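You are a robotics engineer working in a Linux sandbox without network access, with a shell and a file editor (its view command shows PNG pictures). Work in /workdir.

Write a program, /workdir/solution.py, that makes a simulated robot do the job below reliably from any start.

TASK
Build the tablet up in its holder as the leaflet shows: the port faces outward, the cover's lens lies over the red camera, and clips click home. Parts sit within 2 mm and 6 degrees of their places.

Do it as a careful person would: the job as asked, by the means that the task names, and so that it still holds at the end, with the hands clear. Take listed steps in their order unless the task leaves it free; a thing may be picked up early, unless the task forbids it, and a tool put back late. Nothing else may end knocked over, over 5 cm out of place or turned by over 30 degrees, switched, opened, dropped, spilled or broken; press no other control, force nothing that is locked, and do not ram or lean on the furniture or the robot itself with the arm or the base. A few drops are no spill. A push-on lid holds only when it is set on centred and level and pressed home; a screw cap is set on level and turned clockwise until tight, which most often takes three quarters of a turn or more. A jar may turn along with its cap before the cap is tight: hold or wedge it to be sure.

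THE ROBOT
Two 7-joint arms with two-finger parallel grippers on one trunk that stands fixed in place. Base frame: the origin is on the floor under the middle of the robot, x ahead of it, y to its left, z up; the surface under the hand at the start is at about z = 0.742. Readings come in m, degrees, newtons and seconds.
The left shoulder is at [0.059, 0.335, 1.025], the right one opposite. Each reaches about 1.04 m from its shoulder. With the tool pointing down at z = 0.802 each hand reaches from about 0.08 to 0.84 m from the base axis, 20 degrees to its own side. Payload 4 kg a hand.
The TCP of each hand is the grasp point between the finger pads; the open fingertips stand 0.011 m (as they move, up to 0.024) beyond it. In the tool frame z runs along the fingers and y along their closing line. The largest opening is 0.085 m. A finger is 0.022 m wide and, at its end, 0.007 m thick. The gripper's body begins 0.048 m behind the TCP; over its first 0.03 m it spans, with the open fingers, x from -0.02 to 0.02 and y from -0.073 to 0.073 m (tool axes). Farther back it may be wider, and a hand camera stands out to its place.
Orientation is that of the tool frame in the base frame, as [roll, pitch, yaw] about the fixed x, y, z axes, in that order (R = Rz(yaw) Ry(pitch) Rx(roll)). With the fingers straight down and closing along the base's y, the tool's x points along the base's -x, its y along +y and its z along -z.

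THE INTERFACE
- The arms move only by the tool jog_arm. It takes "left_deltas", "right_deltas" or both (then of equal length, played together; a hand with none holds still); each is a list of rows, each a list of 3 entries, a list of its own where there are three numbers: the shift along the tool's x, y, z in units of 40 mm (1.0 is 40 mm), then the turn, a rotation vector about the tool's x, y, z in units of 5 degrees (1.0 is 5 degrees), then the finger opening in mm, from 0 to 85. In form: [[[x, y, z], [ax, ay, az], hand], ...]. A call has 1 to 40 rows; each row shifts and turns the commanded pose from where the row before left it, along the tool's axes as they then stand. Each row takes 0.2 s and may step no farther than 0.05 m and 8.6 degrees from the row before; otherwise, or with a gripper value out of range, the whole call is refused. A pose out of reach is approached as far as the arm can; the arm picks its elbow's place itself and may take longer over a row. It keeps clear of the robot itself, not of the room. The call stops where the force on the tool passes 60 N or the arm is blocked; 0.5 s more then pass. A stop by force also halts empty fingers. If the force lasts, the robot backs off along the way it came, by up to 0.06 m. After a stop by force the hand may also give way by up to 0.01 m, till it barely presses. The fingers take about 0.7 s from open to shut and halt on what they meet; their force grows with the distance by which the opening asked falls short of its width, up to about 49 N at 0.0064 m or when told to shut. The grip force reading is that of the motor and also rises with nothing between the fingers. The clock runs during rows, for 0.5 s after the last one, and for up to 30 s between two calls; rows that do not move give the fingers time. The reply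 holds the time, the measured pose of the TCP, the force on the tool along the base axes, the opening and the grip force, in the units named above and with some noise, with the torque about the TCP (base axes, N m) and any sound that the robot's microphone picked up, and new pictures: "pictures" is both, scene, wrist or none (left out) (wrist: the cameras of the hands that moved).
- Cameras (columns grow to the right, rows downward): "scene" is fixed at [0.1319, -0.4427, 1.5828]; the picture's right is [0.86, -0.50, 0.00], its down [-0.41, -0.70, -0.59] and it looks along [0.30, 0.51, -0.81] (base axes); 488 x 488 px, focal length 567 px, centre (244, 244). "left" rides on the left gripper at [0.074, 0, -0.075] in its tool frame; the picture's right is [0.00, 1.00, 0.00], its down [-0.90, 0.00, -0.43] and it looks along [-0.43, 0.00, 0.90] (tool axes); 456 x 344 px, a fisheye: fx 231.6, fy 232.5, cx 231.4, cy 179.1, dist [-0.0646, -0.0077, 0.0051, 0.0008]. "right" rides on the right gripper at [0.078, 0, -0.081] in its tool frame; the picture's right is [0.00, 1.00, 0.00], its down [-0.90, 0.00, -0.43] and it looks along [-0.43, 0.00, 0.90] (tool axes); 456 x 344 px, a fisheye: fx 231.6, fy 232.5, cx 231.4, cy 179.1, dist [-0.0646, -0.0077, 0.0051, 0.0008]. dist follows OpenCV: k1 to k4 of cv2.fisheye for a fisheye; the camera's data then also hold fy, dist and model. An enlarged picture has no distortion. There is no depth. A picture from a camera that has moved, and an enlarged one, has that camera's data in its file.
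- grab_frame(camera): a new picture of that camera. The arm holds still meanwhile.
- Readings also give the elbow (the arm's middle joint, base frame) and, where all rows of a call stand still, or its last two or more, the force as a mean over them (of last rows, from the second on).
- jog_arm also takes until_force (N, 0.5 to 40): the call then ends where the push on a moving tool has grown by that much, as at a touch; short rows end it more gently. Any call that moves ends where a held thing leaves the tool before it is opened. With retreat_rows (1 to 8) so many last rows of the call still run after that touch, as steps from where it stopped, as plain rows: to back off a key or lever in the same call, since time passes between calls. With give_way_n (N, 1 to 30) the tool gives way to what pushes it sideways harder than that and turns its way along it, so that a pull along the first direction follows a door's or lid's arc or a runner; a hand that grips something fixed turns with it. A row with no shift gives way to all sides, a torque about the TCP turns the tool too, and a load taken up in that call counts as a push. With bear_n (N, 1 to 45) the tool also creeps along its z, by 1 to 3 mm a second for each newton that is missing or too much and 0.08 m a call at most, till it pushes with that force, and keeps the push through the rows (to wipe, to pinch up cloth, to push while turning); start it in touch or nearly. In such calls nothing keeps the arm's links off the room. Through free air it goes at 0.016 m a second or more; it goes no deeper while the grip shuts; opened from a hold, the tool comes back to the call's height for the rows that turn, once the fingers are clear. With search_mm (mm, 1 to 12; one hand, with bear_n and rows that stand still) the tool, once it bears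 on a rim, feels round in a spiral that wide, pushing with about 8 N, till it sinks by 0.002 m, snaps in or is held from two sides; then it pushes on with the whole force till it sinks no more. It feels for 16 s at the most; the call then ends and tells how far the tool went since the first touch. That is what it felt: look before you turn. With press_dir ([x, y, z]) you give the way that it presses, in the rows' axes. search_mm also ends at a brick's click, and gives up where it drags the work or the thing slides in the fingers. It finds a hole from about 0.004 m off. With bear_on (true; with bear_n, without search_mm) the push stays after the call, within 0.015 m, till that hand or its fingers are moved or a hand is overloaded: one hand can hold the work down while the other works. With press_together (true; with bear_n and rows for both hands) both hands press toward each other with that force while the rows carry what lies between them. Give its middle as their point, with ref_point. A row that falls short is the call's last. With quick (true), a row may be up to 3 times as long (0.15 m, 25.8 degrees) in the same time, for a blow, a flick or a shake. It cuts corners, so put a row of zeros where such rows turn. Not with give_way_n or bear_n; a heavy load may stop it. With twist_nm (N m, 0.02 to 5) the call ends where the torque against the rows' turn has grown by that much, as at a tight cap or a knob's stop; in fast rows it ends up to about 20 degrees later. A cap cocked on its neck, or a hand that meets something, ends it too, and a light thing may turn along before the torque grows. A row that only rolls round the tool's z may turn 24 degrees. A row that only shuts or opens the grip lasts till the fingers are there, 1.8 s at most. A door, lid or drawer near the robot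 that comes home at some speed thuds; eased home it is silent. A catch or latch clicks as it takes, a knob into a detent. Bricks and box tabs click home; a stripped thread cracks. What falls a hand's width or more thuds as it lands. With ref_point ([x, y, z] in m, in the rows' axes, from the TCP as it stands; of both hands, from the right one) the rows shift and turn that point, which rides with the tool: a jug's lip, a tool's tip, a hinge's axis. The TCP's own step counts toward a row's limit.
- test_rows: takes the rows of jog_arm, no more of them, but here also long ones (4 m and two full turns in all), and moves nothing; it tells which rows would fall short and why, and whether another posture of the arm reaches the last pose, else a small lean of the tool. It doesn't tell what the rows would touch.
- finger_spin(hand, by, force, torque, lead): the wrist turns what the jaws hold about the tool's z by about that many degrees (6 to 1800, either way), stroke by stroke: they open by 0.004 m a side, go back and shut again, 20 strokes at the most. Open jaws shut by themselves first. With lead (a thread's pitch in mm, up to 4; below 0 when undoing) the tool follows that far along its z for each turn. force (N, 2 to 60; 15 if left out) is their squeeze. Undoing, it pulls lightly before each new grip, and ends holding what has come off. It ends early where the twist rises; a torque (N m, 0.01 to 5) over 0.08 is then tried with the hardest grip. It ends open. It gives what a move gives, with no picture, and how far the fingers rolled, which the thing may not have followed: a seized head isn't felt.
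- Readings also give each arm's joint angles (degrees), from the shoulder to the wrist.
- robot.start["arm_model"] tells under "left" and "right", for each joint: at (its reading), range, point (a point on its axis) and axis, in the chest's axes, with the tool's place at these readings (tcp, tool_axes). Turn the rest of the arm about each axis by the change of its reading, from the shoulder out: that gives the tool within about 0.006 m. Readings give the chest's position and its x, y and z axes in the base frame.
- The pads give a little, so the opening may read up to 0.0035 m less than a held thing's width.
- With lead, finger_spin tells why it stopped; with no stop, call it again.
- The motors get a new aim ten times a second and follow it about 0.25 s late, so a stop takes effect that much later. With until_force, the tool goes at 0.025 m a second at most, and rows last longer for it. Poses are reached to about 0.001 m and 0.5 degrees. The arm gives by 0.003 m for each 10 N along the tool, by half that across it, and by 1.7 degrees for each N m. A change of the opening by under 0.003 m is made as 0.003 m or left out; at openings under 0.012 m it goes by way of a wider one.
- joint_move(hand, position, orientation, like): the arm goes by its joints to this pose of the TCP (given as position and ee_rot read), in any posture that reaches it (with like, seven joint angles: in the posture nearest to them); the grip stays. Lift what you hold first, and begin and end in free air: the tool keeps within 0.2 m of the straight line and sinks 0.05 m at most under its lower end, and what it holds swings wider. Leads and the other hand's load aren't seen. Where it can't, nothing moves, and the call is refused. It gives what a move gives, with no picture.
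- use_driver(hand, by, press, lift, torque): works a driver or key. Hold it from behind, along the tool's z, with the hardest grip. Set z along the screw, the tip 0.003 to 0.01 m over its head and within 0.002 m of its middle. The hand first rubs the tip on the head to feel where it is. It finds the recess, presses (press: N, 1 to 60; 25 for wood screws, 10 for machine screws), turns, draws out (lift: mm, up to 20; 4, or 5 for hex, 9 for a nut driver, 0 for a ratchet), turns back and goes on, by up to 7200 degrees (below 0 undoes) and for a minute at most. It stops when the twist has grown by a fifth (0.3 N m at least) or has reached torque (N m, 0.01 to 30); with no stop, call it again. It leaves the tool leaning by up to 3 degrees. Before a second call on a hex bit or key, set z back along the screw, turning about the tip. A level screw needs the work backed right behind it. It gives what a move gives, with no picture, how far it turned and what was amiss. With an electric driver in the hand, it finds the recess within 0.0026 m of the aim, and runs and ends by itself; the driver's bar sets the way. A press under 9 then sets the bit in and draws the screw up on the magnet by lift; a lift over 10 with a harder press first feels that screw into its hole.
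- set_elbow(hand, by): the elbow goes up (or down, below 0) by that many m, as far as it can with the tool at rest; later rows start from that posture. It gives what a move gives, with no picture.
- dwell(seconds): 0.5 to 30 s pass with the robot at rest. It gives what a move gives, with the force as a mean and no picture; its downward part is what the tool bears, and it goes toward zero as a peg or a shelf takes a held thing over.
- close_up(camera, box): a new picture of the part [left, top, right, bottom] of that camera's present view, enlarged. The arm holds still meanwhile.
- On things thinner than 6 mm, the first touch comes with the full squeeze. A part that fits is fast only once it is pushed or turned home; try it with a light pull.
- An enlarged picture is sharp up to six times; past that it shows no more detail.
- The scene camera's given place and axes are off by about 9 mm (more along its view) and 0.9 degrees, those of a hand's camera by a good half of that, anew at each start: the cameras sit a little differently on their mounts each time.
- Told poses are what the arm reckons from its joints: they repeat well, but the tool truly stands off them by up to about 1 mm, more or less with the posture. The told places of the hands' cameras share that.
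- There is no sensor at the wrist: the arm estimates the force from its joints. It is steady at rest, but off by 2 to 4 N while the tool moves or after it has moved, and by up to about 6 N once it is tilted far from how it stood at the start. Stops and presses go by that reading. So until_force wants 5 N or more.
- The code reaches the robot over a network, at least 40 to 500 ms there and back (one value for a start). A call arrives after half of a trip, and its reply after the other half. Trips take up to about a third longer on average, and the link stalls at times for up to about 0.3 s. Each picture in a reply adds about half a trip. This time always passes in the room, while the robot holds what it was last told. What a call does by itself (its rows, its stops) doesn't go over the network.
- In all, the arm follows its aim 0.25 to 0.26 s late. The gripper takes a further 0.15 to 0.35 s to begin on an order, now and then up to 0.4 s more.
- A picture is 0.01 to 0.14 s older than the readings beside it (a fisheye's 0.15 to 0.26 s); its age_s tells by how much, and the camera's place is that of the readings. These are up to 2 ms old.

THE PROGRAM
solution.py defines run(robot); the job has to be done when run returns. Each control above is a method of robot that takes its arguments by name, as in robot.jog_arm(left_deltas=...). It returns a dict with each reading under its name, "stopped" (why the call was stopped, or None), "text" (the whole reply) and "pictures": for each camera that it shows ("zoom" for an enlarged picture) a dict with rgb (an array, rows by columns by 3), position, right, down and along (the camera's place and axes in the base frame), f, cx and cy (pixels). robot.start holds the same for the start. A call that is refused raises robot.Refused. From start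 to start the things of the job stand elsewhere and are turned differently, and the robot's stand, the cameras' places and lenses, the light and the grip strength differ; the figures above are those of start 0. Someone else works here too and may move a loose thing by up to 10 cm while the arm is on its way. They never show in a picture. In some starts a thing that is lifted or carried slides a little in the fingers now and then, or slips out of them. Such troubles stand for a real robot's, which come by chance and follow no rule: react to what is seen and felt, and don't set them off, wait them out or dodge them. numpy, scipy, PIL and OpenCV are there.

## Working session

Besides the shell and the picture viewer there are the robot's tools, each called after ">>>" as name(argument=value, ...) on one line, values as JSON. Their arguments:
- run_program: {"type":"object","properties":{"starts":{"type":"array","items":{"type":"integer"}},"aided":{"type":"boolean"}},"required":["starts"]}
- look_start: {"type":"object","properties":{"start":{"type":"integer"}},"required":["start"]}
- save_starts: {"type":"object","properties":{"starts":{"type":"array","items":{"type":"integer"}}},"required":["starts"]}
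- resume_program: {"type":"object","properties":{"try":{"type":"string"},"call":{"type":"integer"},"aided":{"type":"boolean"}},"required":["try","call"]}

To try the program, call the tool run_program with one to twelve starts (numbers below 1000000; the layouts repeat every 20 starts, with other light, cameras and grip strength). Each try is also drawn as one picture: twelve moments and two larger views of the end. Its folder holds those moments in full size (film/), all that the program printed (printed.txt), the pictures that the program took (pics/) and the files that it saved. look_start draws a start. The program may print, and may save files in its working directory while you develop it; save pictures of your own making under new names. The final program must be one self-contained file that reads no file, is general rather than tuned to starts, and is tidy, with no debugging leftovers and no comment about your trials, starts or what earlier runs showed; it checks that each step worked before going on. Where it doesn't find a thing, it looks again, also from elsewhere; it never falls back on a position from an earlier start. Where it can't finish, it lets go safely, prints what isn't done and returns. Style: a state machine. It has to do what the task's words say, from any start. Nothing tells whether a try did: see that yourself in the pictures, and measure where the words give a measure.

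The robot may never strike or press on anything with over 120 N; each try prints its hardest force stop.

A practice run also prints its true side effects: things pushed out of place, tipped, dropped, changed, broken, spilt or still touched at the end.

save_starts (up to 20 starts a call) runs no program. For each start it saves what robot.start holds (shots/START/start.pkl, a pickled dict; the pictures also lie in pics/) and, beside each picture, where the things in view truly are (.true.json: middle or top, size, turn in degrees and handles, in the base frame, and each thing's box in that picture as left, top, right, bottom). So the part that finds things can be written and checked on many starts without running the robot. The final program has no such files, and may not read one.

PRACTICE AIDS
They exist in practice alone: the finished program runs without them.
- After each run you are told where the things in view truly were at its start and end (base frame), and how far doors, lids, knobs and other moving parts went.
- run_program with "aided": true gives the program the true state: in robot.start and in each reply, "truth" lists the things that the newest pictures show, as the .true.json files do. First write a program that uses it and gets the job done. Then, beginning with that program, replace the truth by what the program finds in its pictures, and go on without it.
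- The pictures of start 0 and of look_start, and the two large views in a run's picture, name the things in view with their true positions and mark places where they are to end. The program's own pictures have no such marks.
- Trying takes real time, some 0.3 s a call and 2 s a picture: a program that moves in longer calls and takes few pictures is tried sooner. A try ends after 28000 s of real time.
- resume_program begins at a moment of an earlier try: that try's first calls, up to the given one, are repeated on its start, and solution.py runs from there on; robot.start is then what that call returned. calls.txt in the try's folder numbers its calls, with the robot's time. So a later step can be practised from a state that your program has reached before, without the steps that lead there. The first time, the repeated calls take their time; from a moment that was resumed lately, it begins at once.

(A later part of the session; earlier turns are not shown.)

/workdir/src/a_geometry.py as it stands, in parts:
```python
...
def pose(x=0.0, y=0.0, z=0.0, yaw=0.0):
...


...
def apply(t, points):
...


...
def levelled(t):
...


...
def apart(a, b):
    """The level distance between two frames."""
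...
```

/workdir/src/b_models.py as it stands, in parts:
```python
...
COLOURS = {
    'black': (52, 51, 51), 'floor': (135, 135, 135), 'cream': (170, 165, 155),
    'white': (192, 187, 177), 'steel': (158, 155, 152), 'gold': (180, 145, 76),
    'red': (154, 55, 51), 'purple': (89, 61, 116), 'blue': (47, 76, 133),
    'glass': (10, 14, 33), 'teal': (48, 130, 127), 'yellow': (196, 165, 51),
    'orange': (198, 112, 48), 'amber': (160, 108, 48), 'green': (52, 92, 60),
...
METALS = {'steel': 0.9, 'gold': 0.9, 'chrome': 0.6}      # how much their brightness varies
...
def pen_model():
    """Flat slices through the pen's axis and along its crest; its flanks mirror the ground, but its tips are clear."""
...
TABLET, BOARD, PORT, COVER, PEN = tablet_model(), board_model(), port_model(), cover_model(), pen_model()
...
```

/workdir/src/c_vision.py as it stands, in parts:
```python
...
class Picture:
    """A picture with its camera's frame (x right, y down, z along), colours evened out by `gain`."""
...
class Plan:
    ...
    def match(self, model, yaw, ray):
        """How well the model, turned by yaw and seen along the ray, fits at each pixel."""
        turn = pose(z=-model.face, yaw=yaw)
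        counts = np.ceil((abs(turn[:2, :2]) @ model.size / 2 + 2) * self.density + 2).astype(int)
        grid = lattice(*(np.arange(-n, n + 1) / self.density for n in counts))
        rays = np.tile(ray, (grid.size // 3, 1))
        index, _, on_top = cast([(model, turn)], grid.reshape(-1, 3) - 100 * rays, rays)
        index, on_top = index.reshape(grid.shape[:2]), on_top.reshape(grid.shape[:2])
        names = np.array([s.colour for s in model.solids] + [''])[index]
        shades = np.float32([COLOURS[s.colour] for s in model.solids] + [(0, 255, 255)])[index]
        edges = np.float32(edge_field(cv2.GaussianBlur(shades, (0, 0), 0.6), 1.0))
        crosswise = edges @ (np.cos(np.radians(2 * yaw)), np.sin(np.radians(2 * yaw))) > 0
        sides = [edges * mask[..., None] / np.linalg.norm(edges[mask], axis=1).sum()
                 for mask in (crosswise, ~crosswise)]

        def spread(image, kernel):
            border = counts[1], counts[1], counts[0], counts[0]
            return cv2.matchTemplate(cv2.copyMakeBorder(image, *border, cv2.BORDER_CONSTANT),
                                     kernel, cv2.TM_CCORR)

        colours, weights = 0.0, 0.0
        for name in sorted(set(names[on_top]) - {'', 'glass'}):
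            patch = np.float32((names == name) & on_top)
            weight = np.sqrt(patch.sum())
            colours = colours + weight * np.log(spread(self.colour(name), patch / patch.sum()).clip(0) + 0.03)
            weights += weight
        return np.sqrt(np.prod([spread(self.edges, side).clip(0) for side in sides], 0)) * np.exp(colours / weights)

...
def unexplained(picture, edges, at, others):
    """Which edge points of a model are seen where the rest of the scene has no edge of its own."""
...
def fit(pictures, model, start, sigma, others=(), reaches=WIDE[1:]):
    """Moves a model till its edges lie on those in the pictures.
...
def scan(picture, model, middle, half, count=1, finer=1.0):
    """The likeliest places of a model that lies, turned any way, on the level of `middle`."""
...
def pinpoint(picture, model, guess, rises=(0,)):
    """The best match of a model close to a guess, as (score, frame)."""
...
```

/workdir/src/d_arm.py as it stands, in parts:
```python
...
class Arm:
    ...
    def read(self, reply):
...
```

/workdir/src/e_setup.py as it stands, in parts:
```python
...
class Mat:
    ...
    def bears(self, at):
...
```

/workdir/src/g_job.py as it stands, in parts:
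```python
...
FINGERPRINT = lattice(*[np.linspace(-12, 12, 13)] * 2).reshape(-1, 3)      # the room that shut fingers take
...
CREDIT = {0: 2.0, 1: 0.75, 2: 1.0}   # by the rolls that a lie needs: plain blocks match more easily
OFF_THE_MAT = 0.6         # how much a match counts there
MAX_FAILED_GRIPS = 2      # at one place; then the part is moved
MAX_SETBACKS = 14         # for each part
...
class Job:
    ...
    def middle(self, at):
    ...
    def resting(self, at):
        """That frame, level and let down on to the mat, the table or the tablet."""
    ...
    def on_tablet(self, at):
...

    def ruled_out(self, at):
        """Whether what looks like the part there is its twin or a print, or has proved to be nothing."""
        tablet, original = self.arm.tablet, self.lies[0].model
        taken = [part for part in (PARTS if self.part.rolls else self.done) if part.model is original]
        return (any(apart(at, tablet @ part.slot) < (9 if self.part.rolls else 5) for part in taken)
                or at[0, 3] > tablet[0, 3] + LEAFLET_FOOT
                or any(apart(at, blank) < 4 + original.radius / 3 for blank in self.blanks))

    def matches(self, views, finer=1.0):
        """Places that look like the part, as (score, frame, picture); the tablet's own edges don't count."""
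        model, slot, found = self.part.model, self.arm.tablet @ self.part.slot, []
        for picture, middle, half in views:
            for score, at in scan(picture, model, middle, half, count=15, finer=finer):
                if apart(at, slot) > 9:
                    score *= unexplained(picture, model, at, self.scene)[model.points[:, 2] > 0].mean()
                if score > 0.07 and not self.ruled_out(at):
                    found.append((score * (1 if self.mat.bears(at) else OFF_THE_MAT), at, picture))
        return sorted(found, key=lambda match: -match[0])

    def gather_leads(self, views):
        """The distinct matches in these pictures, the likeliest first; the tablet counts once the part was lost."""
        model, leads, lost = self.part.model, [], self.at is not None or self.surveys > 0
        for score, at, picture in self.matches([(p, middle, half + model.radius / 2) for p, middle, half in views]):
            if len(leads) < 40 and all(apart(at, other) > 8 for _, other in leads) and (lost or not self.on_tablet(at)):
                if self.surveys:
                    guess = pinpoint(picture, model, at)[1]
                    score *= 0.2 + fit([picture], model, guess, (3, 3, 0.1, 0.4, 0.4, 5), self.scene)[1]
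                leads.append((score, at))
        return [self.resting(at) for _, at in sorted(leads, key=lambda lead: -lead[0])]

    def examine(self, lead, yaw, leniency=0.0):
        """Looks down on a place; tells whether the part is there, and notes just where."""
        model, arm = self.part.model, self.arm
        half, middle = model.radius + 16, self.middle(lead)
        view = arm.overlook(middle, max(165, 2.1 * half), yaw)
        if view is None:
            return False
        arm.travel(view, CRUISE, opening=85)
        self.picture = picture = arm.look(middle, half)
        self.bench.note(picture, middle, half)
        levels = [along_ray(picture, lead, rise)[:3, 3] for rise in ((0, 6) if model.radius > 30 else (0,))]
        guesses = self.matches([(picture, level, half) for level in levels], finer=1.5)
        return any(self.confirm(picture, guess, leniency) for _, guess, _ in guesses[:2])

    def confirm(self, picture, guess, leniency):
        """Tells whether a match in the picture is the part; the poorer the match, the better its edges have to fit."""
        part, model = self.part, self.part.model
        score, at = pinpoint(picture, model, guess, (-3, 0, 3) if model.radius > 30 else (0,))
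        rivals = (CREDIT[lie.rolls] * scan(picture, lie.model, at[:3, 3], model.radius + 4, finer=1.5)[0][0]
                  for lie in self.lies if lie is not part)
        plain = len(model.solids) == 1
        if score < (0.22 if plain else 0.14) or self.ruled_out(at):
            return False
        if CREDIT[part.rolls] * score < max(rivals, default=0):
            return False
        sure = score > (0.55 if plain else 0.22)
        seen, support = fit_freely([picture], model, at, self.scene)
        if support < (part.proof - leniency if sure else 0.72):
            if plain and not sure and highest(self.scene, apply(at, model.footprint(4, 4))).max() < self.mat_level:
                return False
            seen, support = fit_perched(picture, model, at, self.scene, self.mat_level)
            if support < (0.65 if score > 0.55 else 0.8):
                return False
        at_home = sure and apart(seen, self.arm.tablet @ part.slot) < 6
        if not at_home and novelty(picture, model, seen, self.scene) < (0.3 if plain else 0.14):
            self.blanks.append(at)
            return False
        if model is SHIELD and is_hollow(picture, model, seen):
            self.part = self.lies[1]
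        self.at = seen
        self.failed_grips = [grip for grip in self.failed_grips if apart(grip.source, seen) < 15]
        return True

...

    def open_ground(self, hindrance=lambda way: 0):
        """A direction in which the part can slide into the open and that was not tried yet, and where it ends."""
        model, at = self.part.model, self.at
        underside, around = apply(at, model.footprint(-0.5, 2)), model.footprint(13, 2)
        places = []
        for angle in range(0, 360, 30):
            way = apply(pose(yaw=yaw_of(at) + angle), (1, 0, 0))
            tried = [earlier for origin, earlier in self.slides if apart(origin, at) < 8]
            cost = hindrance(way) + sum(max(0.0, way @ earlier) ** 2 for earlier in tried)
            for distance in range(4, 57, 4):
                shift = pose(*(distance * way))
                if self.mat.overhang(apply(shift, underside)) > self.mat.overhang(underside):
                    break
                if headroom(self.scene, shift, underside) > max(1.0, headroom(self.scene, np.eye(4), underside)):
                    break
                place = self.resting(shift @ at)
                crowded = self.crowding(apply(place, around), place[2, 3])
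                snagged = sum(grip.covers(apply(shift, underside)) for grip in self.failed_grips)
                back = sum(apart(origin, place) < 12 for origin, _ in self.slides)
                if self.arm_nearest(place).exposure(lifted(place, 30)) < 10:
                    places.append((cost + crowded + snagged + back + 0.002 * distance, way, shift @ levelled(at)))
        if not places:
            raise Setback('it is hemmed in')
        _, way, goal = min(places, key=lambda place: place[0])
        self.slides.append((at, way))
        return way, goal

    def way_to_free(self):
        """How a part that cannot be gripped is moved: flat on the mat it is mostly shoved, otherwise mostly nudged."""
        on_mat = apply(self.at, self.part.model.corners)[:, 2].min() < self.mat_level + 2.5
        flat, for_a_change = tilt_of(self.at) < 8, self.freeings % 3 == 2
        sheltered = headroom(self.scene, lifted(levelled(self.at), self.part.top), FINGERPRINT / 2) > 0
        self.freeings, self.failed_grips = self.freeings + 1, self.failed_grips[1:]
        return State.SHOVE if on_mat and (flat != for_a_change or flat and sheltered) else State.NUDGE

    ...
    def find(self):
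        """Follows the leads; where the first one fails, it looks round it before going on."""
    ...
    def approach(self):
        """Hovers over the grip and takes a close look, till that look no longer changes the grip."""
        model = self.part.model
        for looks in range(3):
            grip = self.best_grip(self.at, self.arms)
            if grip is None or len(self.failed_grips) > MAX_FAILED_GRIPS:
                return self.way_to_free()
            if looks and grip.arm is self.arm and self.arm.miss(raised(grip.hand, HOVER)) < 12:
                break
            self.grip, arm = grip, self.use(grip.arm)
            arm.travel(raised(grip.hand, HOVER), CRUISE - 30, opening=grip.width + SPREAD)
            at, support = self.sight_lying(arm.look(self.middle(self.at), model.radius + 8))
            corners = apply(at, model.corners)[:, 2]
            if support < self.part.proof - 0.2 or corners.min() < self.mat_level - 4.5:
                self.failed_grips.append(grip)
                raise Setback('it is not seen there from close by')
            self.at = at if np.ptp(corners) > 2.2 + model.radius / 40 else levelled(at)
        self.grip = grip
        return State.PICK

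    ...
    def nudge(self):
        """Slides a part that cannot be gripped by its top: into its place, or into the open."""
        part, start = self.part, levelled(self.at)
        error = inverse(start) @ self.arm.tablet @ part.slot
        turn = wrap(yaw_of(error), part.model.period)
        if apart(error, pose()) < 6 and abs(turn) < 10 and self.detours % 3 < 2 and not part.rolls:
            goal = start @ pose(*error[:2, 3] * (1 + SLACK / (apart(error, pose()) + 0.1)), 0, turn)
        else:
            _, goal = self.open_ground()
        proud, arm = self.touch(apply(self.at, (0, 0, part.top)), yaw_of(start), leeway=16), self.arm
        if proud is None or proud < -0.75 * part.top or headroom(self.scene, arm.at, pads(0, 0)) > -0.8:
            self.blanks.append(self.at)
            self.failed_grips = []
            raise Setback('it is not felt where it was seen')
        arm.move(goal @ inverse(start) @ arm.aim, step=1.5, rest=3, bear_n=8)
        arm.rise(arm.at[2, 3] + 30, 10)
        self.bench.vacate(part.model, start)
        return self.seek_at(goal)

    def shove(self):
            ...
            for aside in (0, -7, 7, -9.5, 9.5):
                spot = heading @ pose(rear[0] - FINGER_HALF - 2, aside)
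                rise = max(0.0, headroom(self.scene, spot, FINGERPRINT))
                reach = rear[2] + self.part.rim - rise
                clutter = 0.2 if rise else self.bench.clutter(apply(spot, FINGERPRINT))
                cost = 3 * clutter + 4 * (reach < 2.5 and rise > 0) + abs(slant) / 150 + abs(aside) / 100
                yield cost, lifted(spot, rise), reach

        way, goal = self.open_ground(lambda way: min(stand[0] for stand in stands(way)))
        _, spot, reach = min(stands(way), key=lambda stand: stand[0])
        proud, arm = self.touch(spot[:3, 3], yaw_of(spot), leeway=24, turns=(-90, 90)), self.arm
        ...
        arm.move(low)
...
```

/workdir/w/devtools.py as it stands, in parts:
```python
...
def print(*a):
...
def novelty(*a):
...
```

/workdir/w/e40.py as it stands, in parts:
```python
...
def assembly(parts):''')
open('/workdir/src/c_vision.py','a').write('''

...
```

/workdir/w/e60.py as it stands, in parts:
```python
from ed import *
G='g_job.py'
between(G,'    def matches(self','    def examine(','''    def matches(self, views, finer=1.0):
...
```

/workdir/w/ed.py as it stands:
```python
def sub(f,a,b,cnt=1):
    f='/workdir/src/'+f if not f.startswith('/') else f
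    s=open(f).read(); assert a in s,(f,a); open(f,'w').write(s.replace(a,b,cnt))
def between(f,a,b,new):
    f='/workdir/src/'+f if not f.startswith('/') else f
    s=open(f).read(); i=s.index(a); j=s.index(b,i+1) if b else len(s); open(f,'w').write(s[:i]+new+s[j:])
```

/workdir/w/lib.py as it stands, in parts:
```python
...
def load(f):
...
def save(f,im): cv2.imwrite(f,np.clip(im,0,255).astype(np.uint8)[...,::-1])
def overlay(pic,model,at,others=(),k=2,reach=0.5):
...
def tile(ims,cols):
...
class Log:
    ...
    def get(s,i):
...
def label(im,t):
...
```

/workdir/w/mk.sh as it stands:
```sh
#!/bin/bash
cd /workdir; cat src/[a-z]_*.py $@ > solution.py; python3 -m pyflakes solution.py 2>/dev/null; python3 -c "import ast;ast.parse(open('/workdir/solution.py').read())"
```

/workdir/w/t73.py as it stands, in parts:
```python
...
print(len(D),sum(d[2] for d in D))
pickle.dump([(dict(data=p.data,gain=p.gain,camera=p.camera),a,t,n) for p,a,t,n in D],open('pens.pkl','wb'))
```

View /workdir/w/a.png

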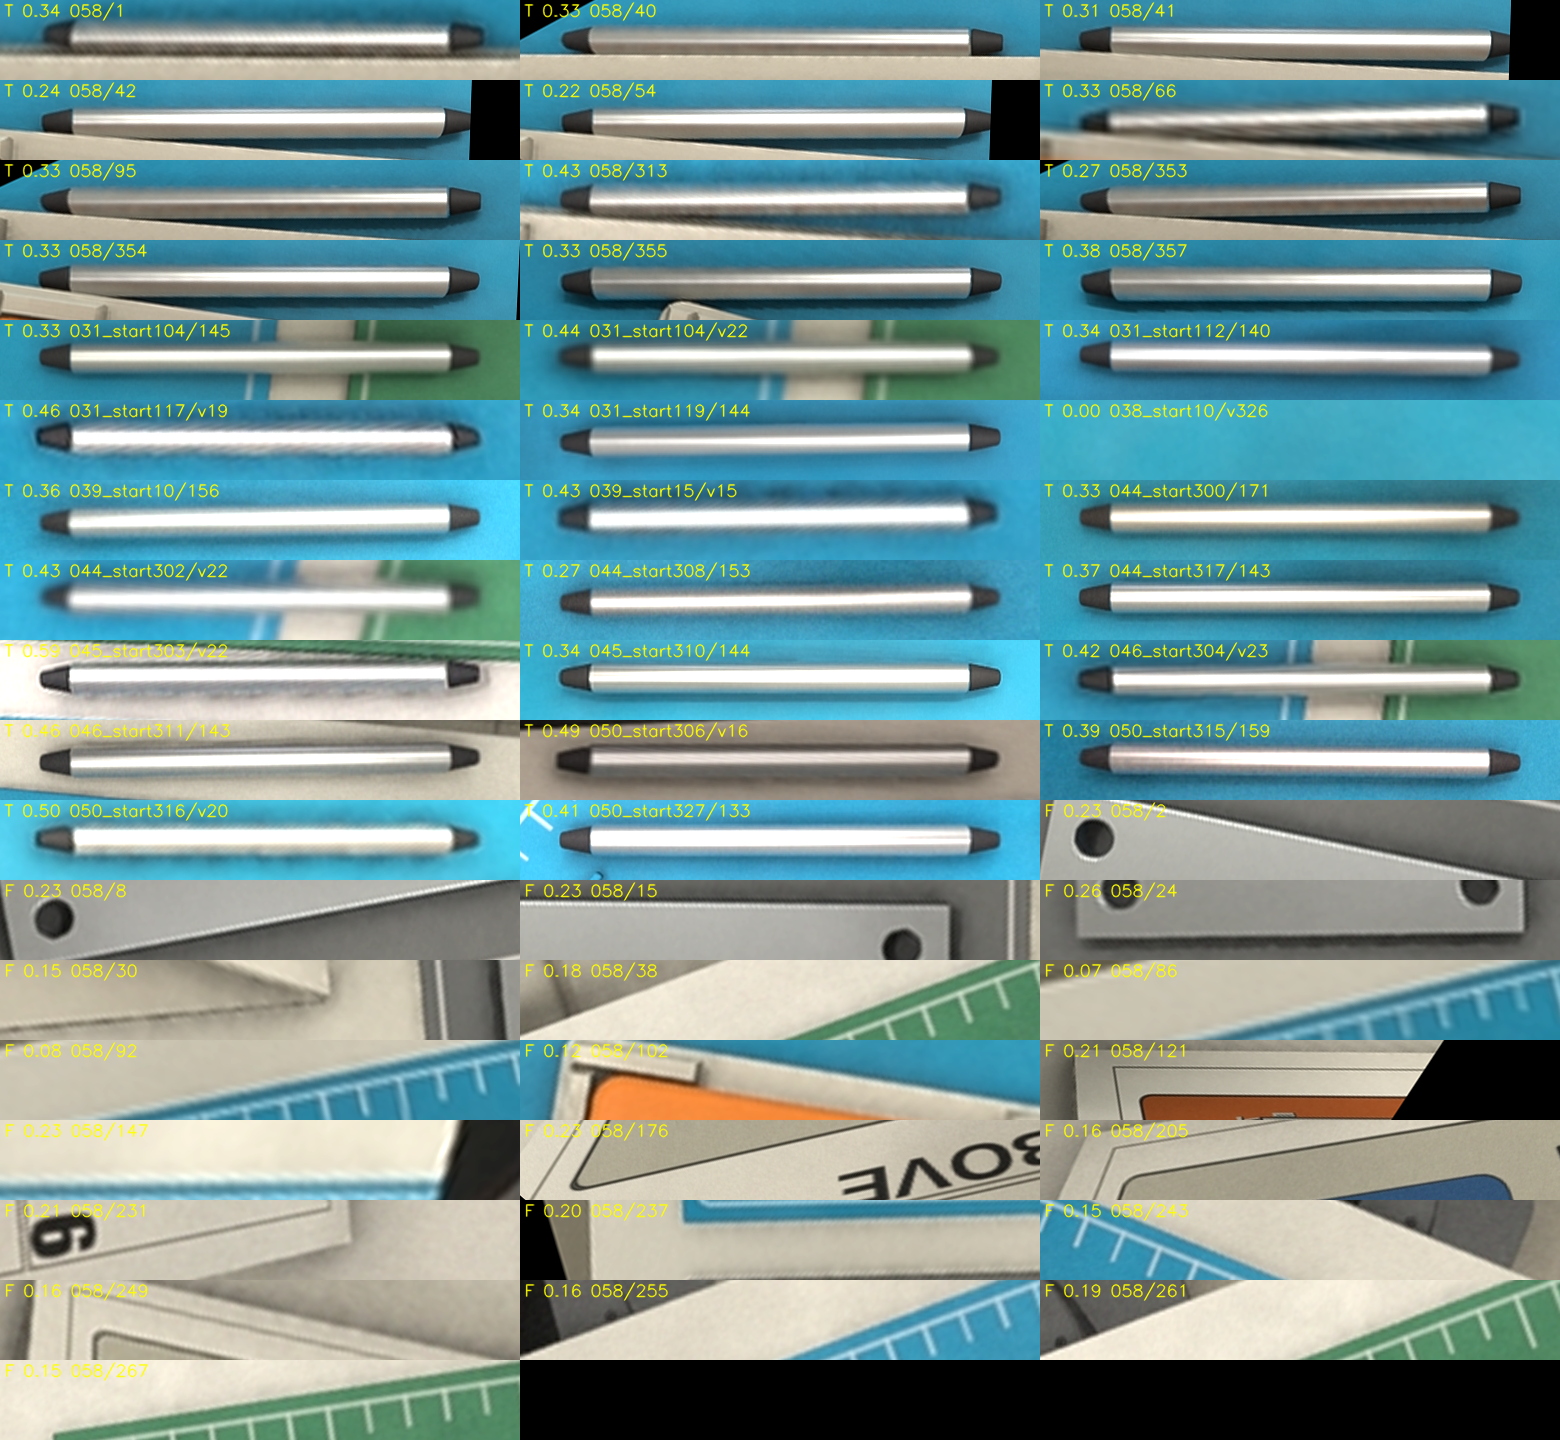

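```bash
cd /workdir/w && cat > t75.py <<'E'
from lib import *
import inspect,sys
D=[]
for d,a,t,n in pickle.load(open('pens.pkl','rb')):
    if n=='038_start10/v326': continue
    p=Picture(d['data'],gain=d['gain']); p.camera=d['camera']; D.append((p,a,t,n))
src=open('/workdir/src/c_vision.py').read()
COLOURS['nib']=COLOURS['cap']=COLOURS['black']
def variant(wc,split,mshade=0.6):
    global PEN
    s=src.replace("weight = np.sqrt(patch.sum())","weight = np.sqrt(patch.sum()) * (%g if name=='chrome' else 1)"%wc)
    exec(s,globals()); PEN=pen_model(); METALS['chrome']=mshade
    if split:
        for so in PEN.solids:
            if so.colour=='black': so.colour='nib' if so.middle[0]>0 else 'cap'
    R=[(pinpoint(p,PEN,levelled(a))[0],scan(p,PEN,a[:3,3],6)[0][0],t,n) for p,a,t,n in D]
    for k in (0,1):
        T=np.array([r[k] for r in R if r[2]]); F=np.array([r[k] for r in R if not r[2]])
        print(wc,split,mshade,'pin scan'.split()[k],'T',np.percentile(T,(0,5,25,50)),'F',np.percentile(F,(50,75,95,100)),[r[3] for r in sorted(R,key=lambda r:-r[k]) if not r[2]][:3],flush=True)
for v in eval(sys.argv[1]): variant(*v)
E
python3 t75.py "[(1,0),(1,1),(0.4,1)]" > o1.txt & python3 t75.py "[(0.4,0),(0.2,1),(0.4,1,0.9)]" > o2.txt; wait; cat o1.txt o2.txt
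```

```text
1 0 0.6 pin T [0.02 0.27 0.34 0.39] F [0.19 0.21 0.27 0.37] ['058/152', '058/253', '058/153']
1 0 0.6 scan T [0. 0. 0. 0.] F [0. 0. 0. 0.] ['058/154', '058/253', '058/227']
1 1 0.6 pin T [0.01 0.27 0.34 0.38] F [0.16 0.19 0.25 0.35] ['058/152', '058/318', '058/336']
1 1 0.6 scan T [0. 0. 0. 0.] F [0. 0. 0. 0.] ['058/154', '058/253', '058/227']
0.4 1 0.6 pin T [0.01 0.27 0.33 0.36] F [0.12 0.16 0.24 0.32] ['058/152', '058/318', '058/336']
0.4 1 0.6 scan T [0. 0. 0. 0.] F [0. 0. 0. 0.] ['058/154', '058/253', '058/227']
0.4 0 0.6 pin T [0.01 0.27 0.34 0.37] F [0.16 0.19 0.24 0.35] ['058/152', '058/318', '058/336']
0.4 0 0.6 scan T [0. 0. 0. 0.] F [0. 0. 0. 0.] ['058/154', '058/253', '058/227']
0.2 1 0.6 pin T [0.   0.27 0.33 0.35] F [0.11 0.15 0.23 0.32] ['058/318', '058/336', '058/152']
0.2 1 0.6 scan T [0. 0. 0. 0.] F [0. 0. 0. 0.] ['058/154', '058/227', '058/253']
0.4 1 0.9 pin T [0.01 0.29 0.35 0.38] F [0.13 0.18 0.26 0.34] ['058/318', '058/152', '058/336']
0.4 1 0.9 scan T [0. 0. 0. 0.] F [0. 0. 0. 0.] ['058/154', '058/253', '058/164']
```

```bash
cd /workdir/w && cat > t76.py <<'E'
from lib import *
D=[]
for d,a,t,n in pickle.load(open('pens.pkl','rb')):
    p=Picture(d['data'],gain=d['gain']); p.camera=d['camera']; D.append((p,a,t,n))
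R=[]
for p,a,t,n in D:
    s,g=pinpoint(p,PEN,levelled(a))
    if s<0.05: continue
    q=fit([p],PEN,g,(3,3,0.1,0.4,0.4,5),[(TABLET,pose(3000,0,750))])[1]; R.append((s,q,s*(0.2+q),s*q,t,n))
for k in range(4):
    T=np.array([r[k] for r in R if r[4]]); F=np.array([r[k] for r in R if not r[4]])
    print(k,'T',np.percentile(T,(0,5,25,50)),'F',np.percentile(F,(50,75,95,100)),[r[5] for r in sorted(R,key=lambda r:-r[k]) if not r[4]][:3],[r[5] for r in sorted(R,key=lambda r:r[k]) if r[4]][:3])
E
python3 t76.py
```

```text
0 T [0.22 0.28 0.34 0.39] F [0.19 0.21 0.27 0.37] ['058/152', '058/253', '058/153'] ['058/54', '058/42', '058/353']
1 T [0.45 0.55 0.73 0.79] F [0.24 0.3  0.39 0.65] ['058/29', '058/351', '058/9'] ['058/1', '058/353', '058/355']
2 T [0.18 0.23 0.34 0.39] F [0.08 0.11 0.14 0.22] ['058/9', '058/29', '058/253'] ['058/353', '058/54', '058/42']
3 T [0.12 0.16 0.27 0.31] F [0.04 0.06 0.09 0.16] ['058/9', '058/29', '058/351'] ['058/353', '058/54', '058/1']
```

```bash
cd /workdir/w && cat > e62.py <<'E'
from ed import *
G='g_job.py'
between(G,'    def matches(self','    def examine(','''    def matches(self, views, finer=1.0):
        """Places that look like the part, as (score, frame, picture); the tablet's own edges don't count."""
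        model, slot, found = self.part.model, self.arm.tablet @ self.part.slot, []
        for picture, middle, half in views:
            for score, at in scan(picture, model, middle, half, count=40 if model is PEN else 15, finer=finer):
                if score > 0.07 and apart(at, slot) > 9:
                    score *= unexplained(picture, model, at, self.scene)[model.points[:, 2] > 0].mean()
                if score > 0.07 and not self.ruled_out(at):
                    found.append((score, at, picture))
        return sorted(found, key=lambda match: -match[0])

    def gather_leads(self, views):
        """The distinct matches in these pictures, the likeliest first; the tablet counts once the part was lost.

        Many lines match the pen, so its edges have a say too, as have those of a part that is hard to find.
        """
        model, leads, lost = self.part.model, [], self.at is not None or self.surveys > 0
        matches = self.matches([(picture, middle, half + model.radius / 2) for picture, middle, half in views])
        for score, at, picture in sorted(matches, key=lambda match: -match[0] * self.odds(match[1])):
            if len(leads) < 60 and all(apart(at, other) > 8 for _, other in leads) and (lost or not self.on_tablet(at)):
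                if self.surveys or model is PEN:
                    score, guess = pinpoint(picture, model, at)
                    fitted, _ = fit([picture], model, guess, (3, 3, 0.1, 0.4, 0.4, 5), self.scene)
                    score *= 0.2 + novelty(picture, model, fitted, self.scene)
                leads.append((score * self.odds(at), at))
        return [self.resting(at) for _, at in sorted(leads, key=lambda lead: -lead[0])]

''')
sub(G,'''    def ruled_out(self, at):''','''    def odds(self, at):
        """How much a match counts there."""
        return 1.0 if self.mat.bears(at) else 0.7

    def floats(self, at):
        """Whether the part would hang in the air beside the mat, as a picture of it on a leaflet does."""
        return not self.mat.bears(at) and apply(at, self.part.model.corners)[:, 2].min() > self.mat_level + 4

    def ruled_out(self, at):''')
sub(G,'''OFF_THE_MAT = 0.6         # how much a match counts there
''','')
sub(G,'''        if not at_home and novelty(picture, model, seen, self.scene) < (0.3 if plain else 0.14):''',
'''        if self.floats(seen) or not at_home and novelty(picture, model, seen, self.scene) < (0.3 if plain else 0.14):''')
sub(G,'''corners.min() < self.mat_level - 4.5:''','''corners.min() < self.mat_level - 4.5 or self.floats(at):''')
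sub(G,'FINGERPRINT / 2) > 0','0.9 * FINGERPRINT) > 0')
sub(G,'def open_ground(self, hindrance','def open_ground(self, angles, hindrance')
sub(G,'for angle in range(0, 360, 30):','for angle in angles:')
sub(G,'self.open_ground()','self.open_ground(range(0, 360, 30))')
sub(G,'''        way, goal = self.open_ground(lambda way''','''        angles = [square + slant for square in range(0, 360, 90) for slant in (0, -15, 15)]
        way, goal = self.open_ground(angles, lambda way''')
E
python3 e62.py && ./mk.sh w/devtools.py w/resume.py
```

```text
(no output)
```

>>> resume_program(try="057_start406", call=542)

```text
start 406: the program ran to its end; ended at 2110 s after 251 calls; force stops 0; side effects: none; picture: runs/059_start406/film.png
truly, at the start (base frame, m): tablet speaker middle [0.312, 0.205, 0.745], turned -26.0 degrees; tablet speaker middle [0.612, -0.021, 0.745], turned -135.0 degrees; antenna block middle [0.317, -0.252, 0.745], turned 115.0 degrees; vibration motor middle [0.564, -0.218, 0.745], turned 100.0 degrees; charging port board middle [0.358, 0.149, 0.745], turned 17.0 degrees; large camera middle [0.469, -0.197, 0.746], turned 50.0 degrees; small camera middle [0.419, -0.326, 0.745], turned -17.0 degrees; tablet main board middle [0.383, -0.238, 0.744], turned -93.0 degrees; tablet battery middle [0.594, -0.33, 0.745], turned -175.0 degrees; tablet battery middle [0.392, -0.02, 0.745], turned 75.0 degrees; battery bridge middle [0.504, -0.231, 0.744], turned 171.0 degrees; battery bridge middle [0.325, -0.194, 0.744], turned 36.0 degrees; shield can middle [0.466, -0.264, 0.744], turned 80.0 degrees; card reader middle [0.376, 0.046, 0.744], turned -7.0 degrees; modem module middle [0.339, 0.107, 0.744], turned 12.0 degrees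; tablet back cover middle [0.505, 0.148, 0.753], turned 1.0 degrees
truly, at the end (base frame, m): tablet back cover middle [0.52, -0.06, 0.768], turned -90.0 degrees; tablet pen middle [0.478, -0.06, 0.77], turned -90.0 degrees; thumb nut middle [0.397, -0.435, 0.749], turned 90.0 degrees; pressing pad middle [0.325, -0.45, 0.744], turned -90.0 degrees; pressing pad middle [0.325, -0.605, 0.744], turned -90.0 degrees; torch module middle [0.325, 0.315, 0.748], turned 0.0 degrees; press plate middle [0.525, -0.445, 0.756], turned 0.0 degrees; screen press base middle [0.505, -0.635, 0.77], turned -90.0 degrees; foam pad middle [0.53, 0.375, 0.744], turned -90.0 degrees; plus contact rail middle [0.528, 0.31, 0.75], turned -90.0 degrees; narrow silver battery middle [0.325, -0.75, 0.744], turned -90.0 degrees; minus contact rail middle [0.528, 0.27, 0.75], turned -90.0 degrees
The tablet is built.
```

```bash
cd /workdir; grep -vE "fit PEN|pinpoint|ghost" runs/059_start406/dev.txt | cut -c1-200 | head -100
```

```text
SET_UP left speaker [call 0, 0 s, cpu 0]
left [519.29 -59.34 753.76] -89.82477234287727 [-0.83 -4.03 -2.24  0.74 -0.18 -0.05] [0.94 0.94 0.97]
right [520.01 -59.4  753.8 ] -89.89374792117488 [-2.1  -2.16 -5.2  -0.08  0.43 -0.2 ] [0.88 0.88 0.91]
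FIND pen [call 20, 1435 s, cpu 2]
     leads [(442.0, -50.0, 742.0, 89), (451.0, -50.0, 751.0, 81), (445.0, 0.0, 742.0, 77), (458.0, -44.0, 757.0, 81), (451.0, -5.0, 751.0, 77)]
     #41 fit_freely PEN q=0.67 [442.66 -49.91 740.65] yaw 90.5 tilt 1.5 d [ 0.08  0.67 -1.35 -0.01  1.51  0.78]
APPROACH pen [call 26, 1458 s, cpu 15]
SHOVE pen [call 26, 1458 s, cpu 17]
     feel 766.1 tips 742.2 rel [0.28 0.05 6.22] [-0.5, -1.2, 4.1]
FIND pen [call 33, 1482 s, cpu 18]
     #42 fit_freely PEN q=0.83 [444.18 -68.39 746.16] yaw 90.4 tilt 1.2 d [ 0.35 -0.81  1.16 -0.   -1.24 -1.14]
APPROACH pen [call 35, 1488 s, cpu 21]
NUDGE pen [call 35, 1488 s, cpu 23]
     feel 774.1 tips 750.2 rel [-0.08  0.85  2.46] [-0.6, -0.6, 2.7]
pen, nudge: it is not felt where it was seen
RECOVER pen [call 38, 1502 s, cpu 23]
FIND pen [call 39, 1504 s, cpu 23]
     leads [(279.0, -15.0, 742.0, 81), (444.0, -119.0, 742.0, 101), (278.0, -44.0, 742.0, 101), (278.0, -54.0, 742.0, 101), (278.0, -24.0, 742.0, 101)]
     #62 fit_freely PEN q=0.76 [ 449.91 -121.34  739.17] yaw 90.4 tilt 2.0 d [-0.01  0.84  0.17  0.01  2.01  0.77]
RUMMAGE pen [call 49, 1540 s, cpu 43]
SURVEY pen [call 49, 1540 s, cpu 43]
     leads [(679.0, -276.0, 740.0, 89), (479.0, 488.0, 742.0, 89), (199.0, 228.0, 740.0, 89), (711.0, -231.0, 740.0, 151), (286.0, -425.0, 742.0, 89)]
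FIND pen [call 75, 1590 s, cpu 60]
     #123 fit_freely PEN q=0.28 [ 674.57 -272.73  739.71] yaw 89.5 tilt 1.7 d [ 0.29  0.81  2.76 -0.    1.74 -1.67]
     #135 fit_freely PEN q=0.35 [ 715.31 -307.07  739.21] yaw 15.9 tilt 1.6 d [ 0.18 -0.49  2.25  0.    1.55  1.12]
     leads [(276.0, 8.0, 742.0, 89), (286.0, 9.0, 742.0, 89), (275.0, 32.0, 742.0, 85), (290.0, 18.0, 742.0, 85), (275.0, 55.0, 742.0, 85)]
     #176 fit_freely PEN q=0.36 [510.42 433.73 738.72] yaw -176.7 tilt 9.6 d [ 0.37  0.71 -0.23  0.16  9.63  2.93]
     #188 fit_freely PEN q=0.31 [508.73 436.2  745.84] yaw -177.7 tilt 4.5 d [0.75 0.05 0.88 0.   4.52 1.88]
     #200 fit_freely PEN q=0.16 [182.97 233.39 742.75] yaw 90.2 tilt 0.6 d [ 1.16  0.78 -0.21  0.    0.61  0.49]
     #212 fit_freely PEN q=0.17 [184.78 232.75 749.62] yaw 90.0 tilt 0.2 d [ 0.6   0.67  0.66 -0.   -0.18  0.31]
     #224 fit_freely PEN q=0.67 [ 288.57 -433.47  748.67] yaw 89.2 tilt 2.0 d [-0.67 -0.75  0.71 -0.   -1.97 -0.43]
RUMMAGE pen [call 96, 1685 s, cpu 89]
SURVEY pen [call 96, 1685 s, cpu 89]
     leads [(541.0, -168.0, 751.0, 0), (678.0, -278.0, 740.0, 89), (719.0, 381.0, 740.0, 93), (719.0, 371.0, 740.0, 89), (718.0, -39.0, 740.0, 155)]
FIND pen [call 113, 1721 s, cpu 104]
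     leads [(278.0, -24.0, 742.0, 101), (278.0, -44.0, 742.0, 101), (295.0, -16.0, 742.0, 81), (278.0, -34.0, 742.0, 101), (278.0, -54.0, 742.0, 101)]
     #299 fit_freely PEN q=0.10 [270.37 -26.3  748.65] yaw 69.4 tilt 2.2 d [-0.11 -0.95  0.65  0.   -2.19  0.42]
     #311 fit_freely PEN q=0.31 [ 675.89 -275.65  746.3 ] yaw 92.2 tilt 9.1 d [-3.1   0.01  9.35 -0.    9.12  1.05]
     #323 fit_freely PEN q=0.35 [ 715.53 -305.97  736.06] yaw 14.5 tilt 0.4 d [ 0.47  0.11 -0.9  -0.    0.42 -0.26]
     #335 fit_freely PEN q=0.20 [712.2  343.48 738.4 ] yaw 97.9 tilt 1.7 d [-1.07  0.01  1.44 -0.   -1.73 -0.21]
     #347 fit_freely PEN q=0.31 [689.4  394.87 745.36] yaw 111.4 tilt 2.6 d [-0.8  -1.14  2.4   0.05  2.64  1.02]
     #359 fit_freely PEN q=0.20 [709.7  349.77 743.32] yaw 99.0 tilt 0.8 d [-1.06  0.15  0.37 -0.    0.8   0.87]
     #371 fit_freely PEN q=0.19 [710.15 350.07 744.16] yaw 97.7 tilt 0.9 d [-0.98 -0.08  1.21 -0.   -0.88 -0.41]
     #383 fit_freely PEN q=0.26 [702.52 -24.86 738.1 ] yaw 173.8 tilt 3.0 d [ 0.98 -0.06  1.15 -0.    3.01  1.51]
     #395 fit_freely PEN q=0.22 [703.72 -20.04 738.82] yaw 166.8 tilt 0.6 d [ 0.46  0.27  1.87  0.   -0.57  0.75]
RUMMAGE pen [call 132, 1808 s, cpu 138]
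SURVEY pen [call 132, 1808 s, cpu 138]
     leads [(441.0, -69.0, 742.0, 93), (720.0, 359.0, 740.0, 89), (672.0, 465.0, 740.0, 23), (656.0, 369.0, 740.0, 93), (509.0, 442.0, 742.0, 0)]
FIND pen [call 157, 1862 s, cpu 154]
     #467 fit_freely PEN q=0.63 [441.71 -69.94 740.83] yaw 91.8 tilt 1.2 d [-0.34  0.52 -1.18 -0.    1.24  0.72]
APPROACH pen [call 159, 1883 s, cpu 158]
SHOVE pen [call 159, 1883 s, cpu 160]
     feel 766.0 tips 742.1 rel [0.58 0.83 6.12] [-0.5, -0.2, 2.5]
FIND pen [call 166, 1908 s, cpu 160]
     #468 fit_freely PEN q=0.70 [441.76 -97.05 741.8 ] yaw 93.3 tilt 0.8 d [-0.14 -1.14 -0.2   0.   -0.76  0.3 ]
APPROACH pen [call 168, 1913 s, cpu 164]
SHOVE pen [call 168, 1913 s, cpu 165]
     feel 766.0 tips 742.1 rel [0.44 0.51 6.12] [-0.9, 0.9, 3.8]
FIND pen [call 175, 1938 s, cpu 166]
     #469 fit_freely PEN q=0.67 [ 439.95 -152.38  742.09] yaw 97.4 tilt 0.1 d [ 0.39  0.38  0.08 -0.01  0.14 -0.06]
APPROACH pen [call 177, 1943 s, cpu 170]
     #470 fit_freely PEN q=0.50 [ 440.44 -152.34  741.97] yaw 98.0 tilt 0.3 d [-0.03 -0.49 -0.11 -0.   -0.42  0.61]
PICK pen [call 179, 1955 s, cpu 173]
     grip right hand [ 444.67 -182.57  770.06] yaw 98 rel [-30.52  -0.    28.09  -0.    12.5   -0.  ] w 7.6 room 2.2 bite 1.3 True cost 1.65 expo 0
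     feel 768.2 tips 744.1 rel [0.93 0.07 6.28] [-0.9, -0.4, 5.8]
     fingers 2.6 -> 8.0, 40 N [-0.8, -0.2, 0.1]
CARRY pen [call 186, 1971 s, cpu 173]
SEAT pen [call 187, 1977 s, cpu 173]
     #472 fit_freely PEN q=0.00 [534.57 -59.65 762.36] yaw -88.5 tilt 0.1 d [0. 0. 0. 0. 0. 0.]
pen, seat: it does not lie right in the fingers
RECOVER pen [call 188, 1977 s, cpu 174]
SET_ASIDE pen [call 189, 1979 s, cpu 174]
     feel 770.6 tips 746.5 rel [0.53 0.52 8.65] [-0.4, 0.4, 3.8]
     fingers 13.0 -> 13.7, 0 N [-0.1, 0.8, 1.5]
FIND pen [call 194, 1990 s, cpu 174]
     #473 fit_freely PEN q=0.77 [369.   -30.1  742.22] yaw 90.0 tilt 0.2 d [ 0.12 -0.13  0.21 -0.01 -0.2  -0.39]
APPROACH pen [call 196, 1993 s, cpu 177]
     #474 fit_freely PEN q=0.71 [368.99 -30.1  742.24] yaw 90.3 tilt 0.3 d [0.01 0.   0.03 0.   0.53 0.25]
PICK pen [call 198, 1998 s, cpu 178]
     grip right hand [368.99 -30.1  766.76] yaw -90 rel [ 0.    0.   24.52  0.    0.    0.  ] w 7.6 room 0.4 bite 2.7 True cost -1.15 expo 0
     feel 766.3 tips 742.2 rel [0.71 0.6  5.92] [-0.2, 0.0, 4.1]
     fingers 2.6 -> 8.0, 24 N [0.1, 0.5, 1.6]
CARRY pen [call 204, 2011 s, cpu 178]
SEAT pen [call 205, 2014 s, cpu 178]
     #476 fit_freely PEN q=0.00 [537.08 -60.67 761.  ] yaw -86.8 tilt 0.0 d [0. 0. 0. 0. 0. 0.]
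pen, seat: it does not lie right in the fingers
RECOVER pen [call 206, 2014 s, cpu 178]
SET_ASIDE pen [call 207, 2016 s, cpu 178]
     feel 766.5 tips 742.4 rel [0.09 0.1  8.26] [-1.1, 0.4, 3.2]
     fingers 13.0 -> 12.7, 0 N [-0.6, 0.9, 0.6]
FIND pen [call 212, 2027 s, cpu 179]
     #477 fit_freely PEN q=0.73 [354.86 -29.7  742.04] yaw 90.1 tilt 0.0 d [ 0.2   0.27  0.04 -0.   -0.   -0.34]
APPROACH pen [call 214, 2030 s, cpu 181]
     #478 fit_freely PEN q=0.73 [355.11 -29.66 742.48] yaw 90.2 tilt 0.4 d [ 0.04 -0.24  0.44 -0.01  0.41  0.18]
PICK pen [call 216, 2036 s, cpu 182]
     grip right hand [355.11 -29.66 767.01] yaw -90 rel [ 0.    0.   24.52  0.    0.    0.  ] w 7.6 room 0.4 bite 2.7 True cost -1.16 expo 0
     feel 766.5 tips 742.4 rel [0.19 0.26 5.87] [0.6, 0.5, 4.2]
     fingers 2.6 -> 8.0, 42 N [0.9, 1.0, 1.7]
CARRY pen [call 222, 2049 s, cpu 182]
SEAT pen [call 223, 2051 s, cpu 182]
```

```bash
cd /workdir && grep -A45 "^SEAT pen \[call 187" runs/059_start406/dev.txt | grep -E "#4|pinp|SEAT" | cut -c1-200; tail -32 runs/059_start406/dev.txt | cut -c1-200; cd w; cat > t77.py <<'E'
from lib import *
L=Log('059_start406'); ims=[]
for i in (471,475,479,42):
    ps,m,at,o=L.get(i); ims.append(label(overlay(ps[0],m,at,o,k=1),str(i)))
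save('a.png',tile(ims,4))
E
python3 t77.py
```

```text
SEAT pen [call 187, 1977 s, cpu 173]
     #471 fit PEN q=0.10 [539.11 -54.02 762.98] yaw -89.9 tilt 0.3 d [ 1.3   0.39  0.62 -0.02  0.39  0.09]
     pinpoint 0.02
     #472 fit_freely PEN q=0.00 [534.57 -59.65 762.36] yaw -88.5 tilt 0.1 d [0. 0. 0. 0. 0. 0.]
     pinpoint 0.39
     #473 fit_freely PEN q=0.77 [369.   -30.1  742.22] yaw 90.0 tilt 0.2 d [ 0.12 -0.13  0.21 -0.01 -0.2  -0.39]
     #474 fit_freely PEN q=0.71 [368.99 -30.1  742.24] yaw 90.3 tilt 0.3 d [0.01 0.   0.03 0.   0.53 0.25]
SEAT pen [call 205, 2014 s, cpu 178]
     #475 fit PEN q=0.24 [539.97 -56.5  761.18] yaw -90.0 tilt 0.0 d [ 0.01  0.83  0.18 -0.05  0.02 -0.27]
     pinpoint 0.02
     #476 fit_freely PEN q=0.00 [537.08 -60.67 761.  ] yaw -86.8 tilt 0.0 d [0. 0. 0. 0. 0. 0.]
     pinpoint 0.43
     #477 fit_freely PEN q=0.73 [354.86 -29.7  742.04] yaw 90.1 tilt 0.0 d [ 0.2   0.27  0.04 -0.   -0.   -0.34]
     #478 fit_freely PEN q=0.73 [355.11 -29.66 742.48] yaw 90.2 tilt 0.4 d [ 0.04 -0.24  0.44 -0.01  0.41  0.18]
SEAT pen [call 223, 2051 s, cpu 182]
     #479 fit PEN q=0.26 [540.17 -57.34 761.3 ] yaw -90.3 tilt 0.1 d [ 0.82  1.16  0.33 -0.06  0.11 -0.69]
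     pinpoint 0.02
     #480 fit_freely PEN q=0.00 [535.55 -60.02 760.97] yaw -87.5 tilt 0.1 d [0. 0. 0. 0. 0. 0.]
     pinpoint 0.02
     #480 fit_freely PEN q=0.00 [535.55 -60.02 760.97] yaw -87.5 tilt 0.1 d [0. 0. 0. 0. 0. 0.]
pen, seat: it does not lie right in the fingers
RECOVER pen [call 224, 2051 s, cpu 183]
SET_ASIDE pen [call 225, 2053 s, cpu 183]
     feel 766.5 tips 742.4 rel [0.35 0.14 8.35] [-0.5, 0.9, 2.7]
     fingers 13.0 -> 13.1, 0 N [0.0, 0.7, 0.8]
FIND pen [call 230, 2064 s, cpu 183]
     pinpoint 0.39
     #481 fit_freely PEN q=0.73 [385.   -29.64 742.02] yaw 90.0 tilt 0.1 d [ 0.09  0.31  0.02 -0.01 -0.07 -0.39]
APPROACH pen [call 232, 2068 s, cpu 186]
     #482 fit_freely PEN q=0.64 [385.35 -29.71 742.73] yaw 90.2 tilt 0.3 d [-0.07 -0.35  0.71 -0.01  0.38  0.18]
PICK pen [call 234, 2073 s, cpu 187]
     grip right hand [385.35 -29.71 767.25] yaw -90 rel [ 0.    0.   24.52  0.    0.    0.  ] w 7.6 room 0.4 bite 2.7 True cost -1.14 expo 0
     feel 766.5 tips 742.4 rel [ 0.35 -0.09  5.63] [0.1, -0.4, 3.3]
     fingers 2.6 -> 8.0, 41 N [0.4, 0.1, 0.8]
CARRY pen [call 240, 2086 s, cpu 187]
SEAT pen [call 241, 2089 s, cpu 187]
     #483 fit PEN q=0.51 [540.06 -55.17 762.03] yaw -89.8 tilt 0.4 d [-1.06  1.1   0.83  0.4   0.2  -0.05]
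     pinpoint 0.02
     #484 fit_freely PEN q=0.00 [536.21 -60.4  761.21] yaw -87.6 tilt 0.0 d [0. 0. 0. 0. 0. 0.]
     #485 fit built q=0.67 [520.5  -59.99 753.64] yaw -89.8 tilt 0.1 d [ 0.59  0.49 -0.16 -0.06 -0.02  0.09]
   [244] heard: snap snap
     feel 790.2 tips 766.1 rel [0.55 0.89 6.99] [1.0, 3.7, 2.4]
     fingers 13.0 -> 13.7, 0 N [-0.2, 1.6, 0.6]
CHECK pen [call 247, 2099 s, cpu 188]
     pinpoint 0.39
     #486 fit_freely PEN q=0.70 [478.68 -58.75 765.87] yaw 94.4 tilt 10.0 d [ 1.26 -0.29 -3.13  0.25  9.98  4.7 ]
     #487 fit built q=0.81 [520.04 -59.93 753.45] yaw -89.7 tilt 0.0 d [ 0.53  0.03 -0.35 -0.   -0.    0.2 ]
     offset pen [  -1.4     0.64    0.22   15.3    -0.46 -175.27]
FINISH pen [call 249, 2102 s, cpu 191]
The tablet is built.
```

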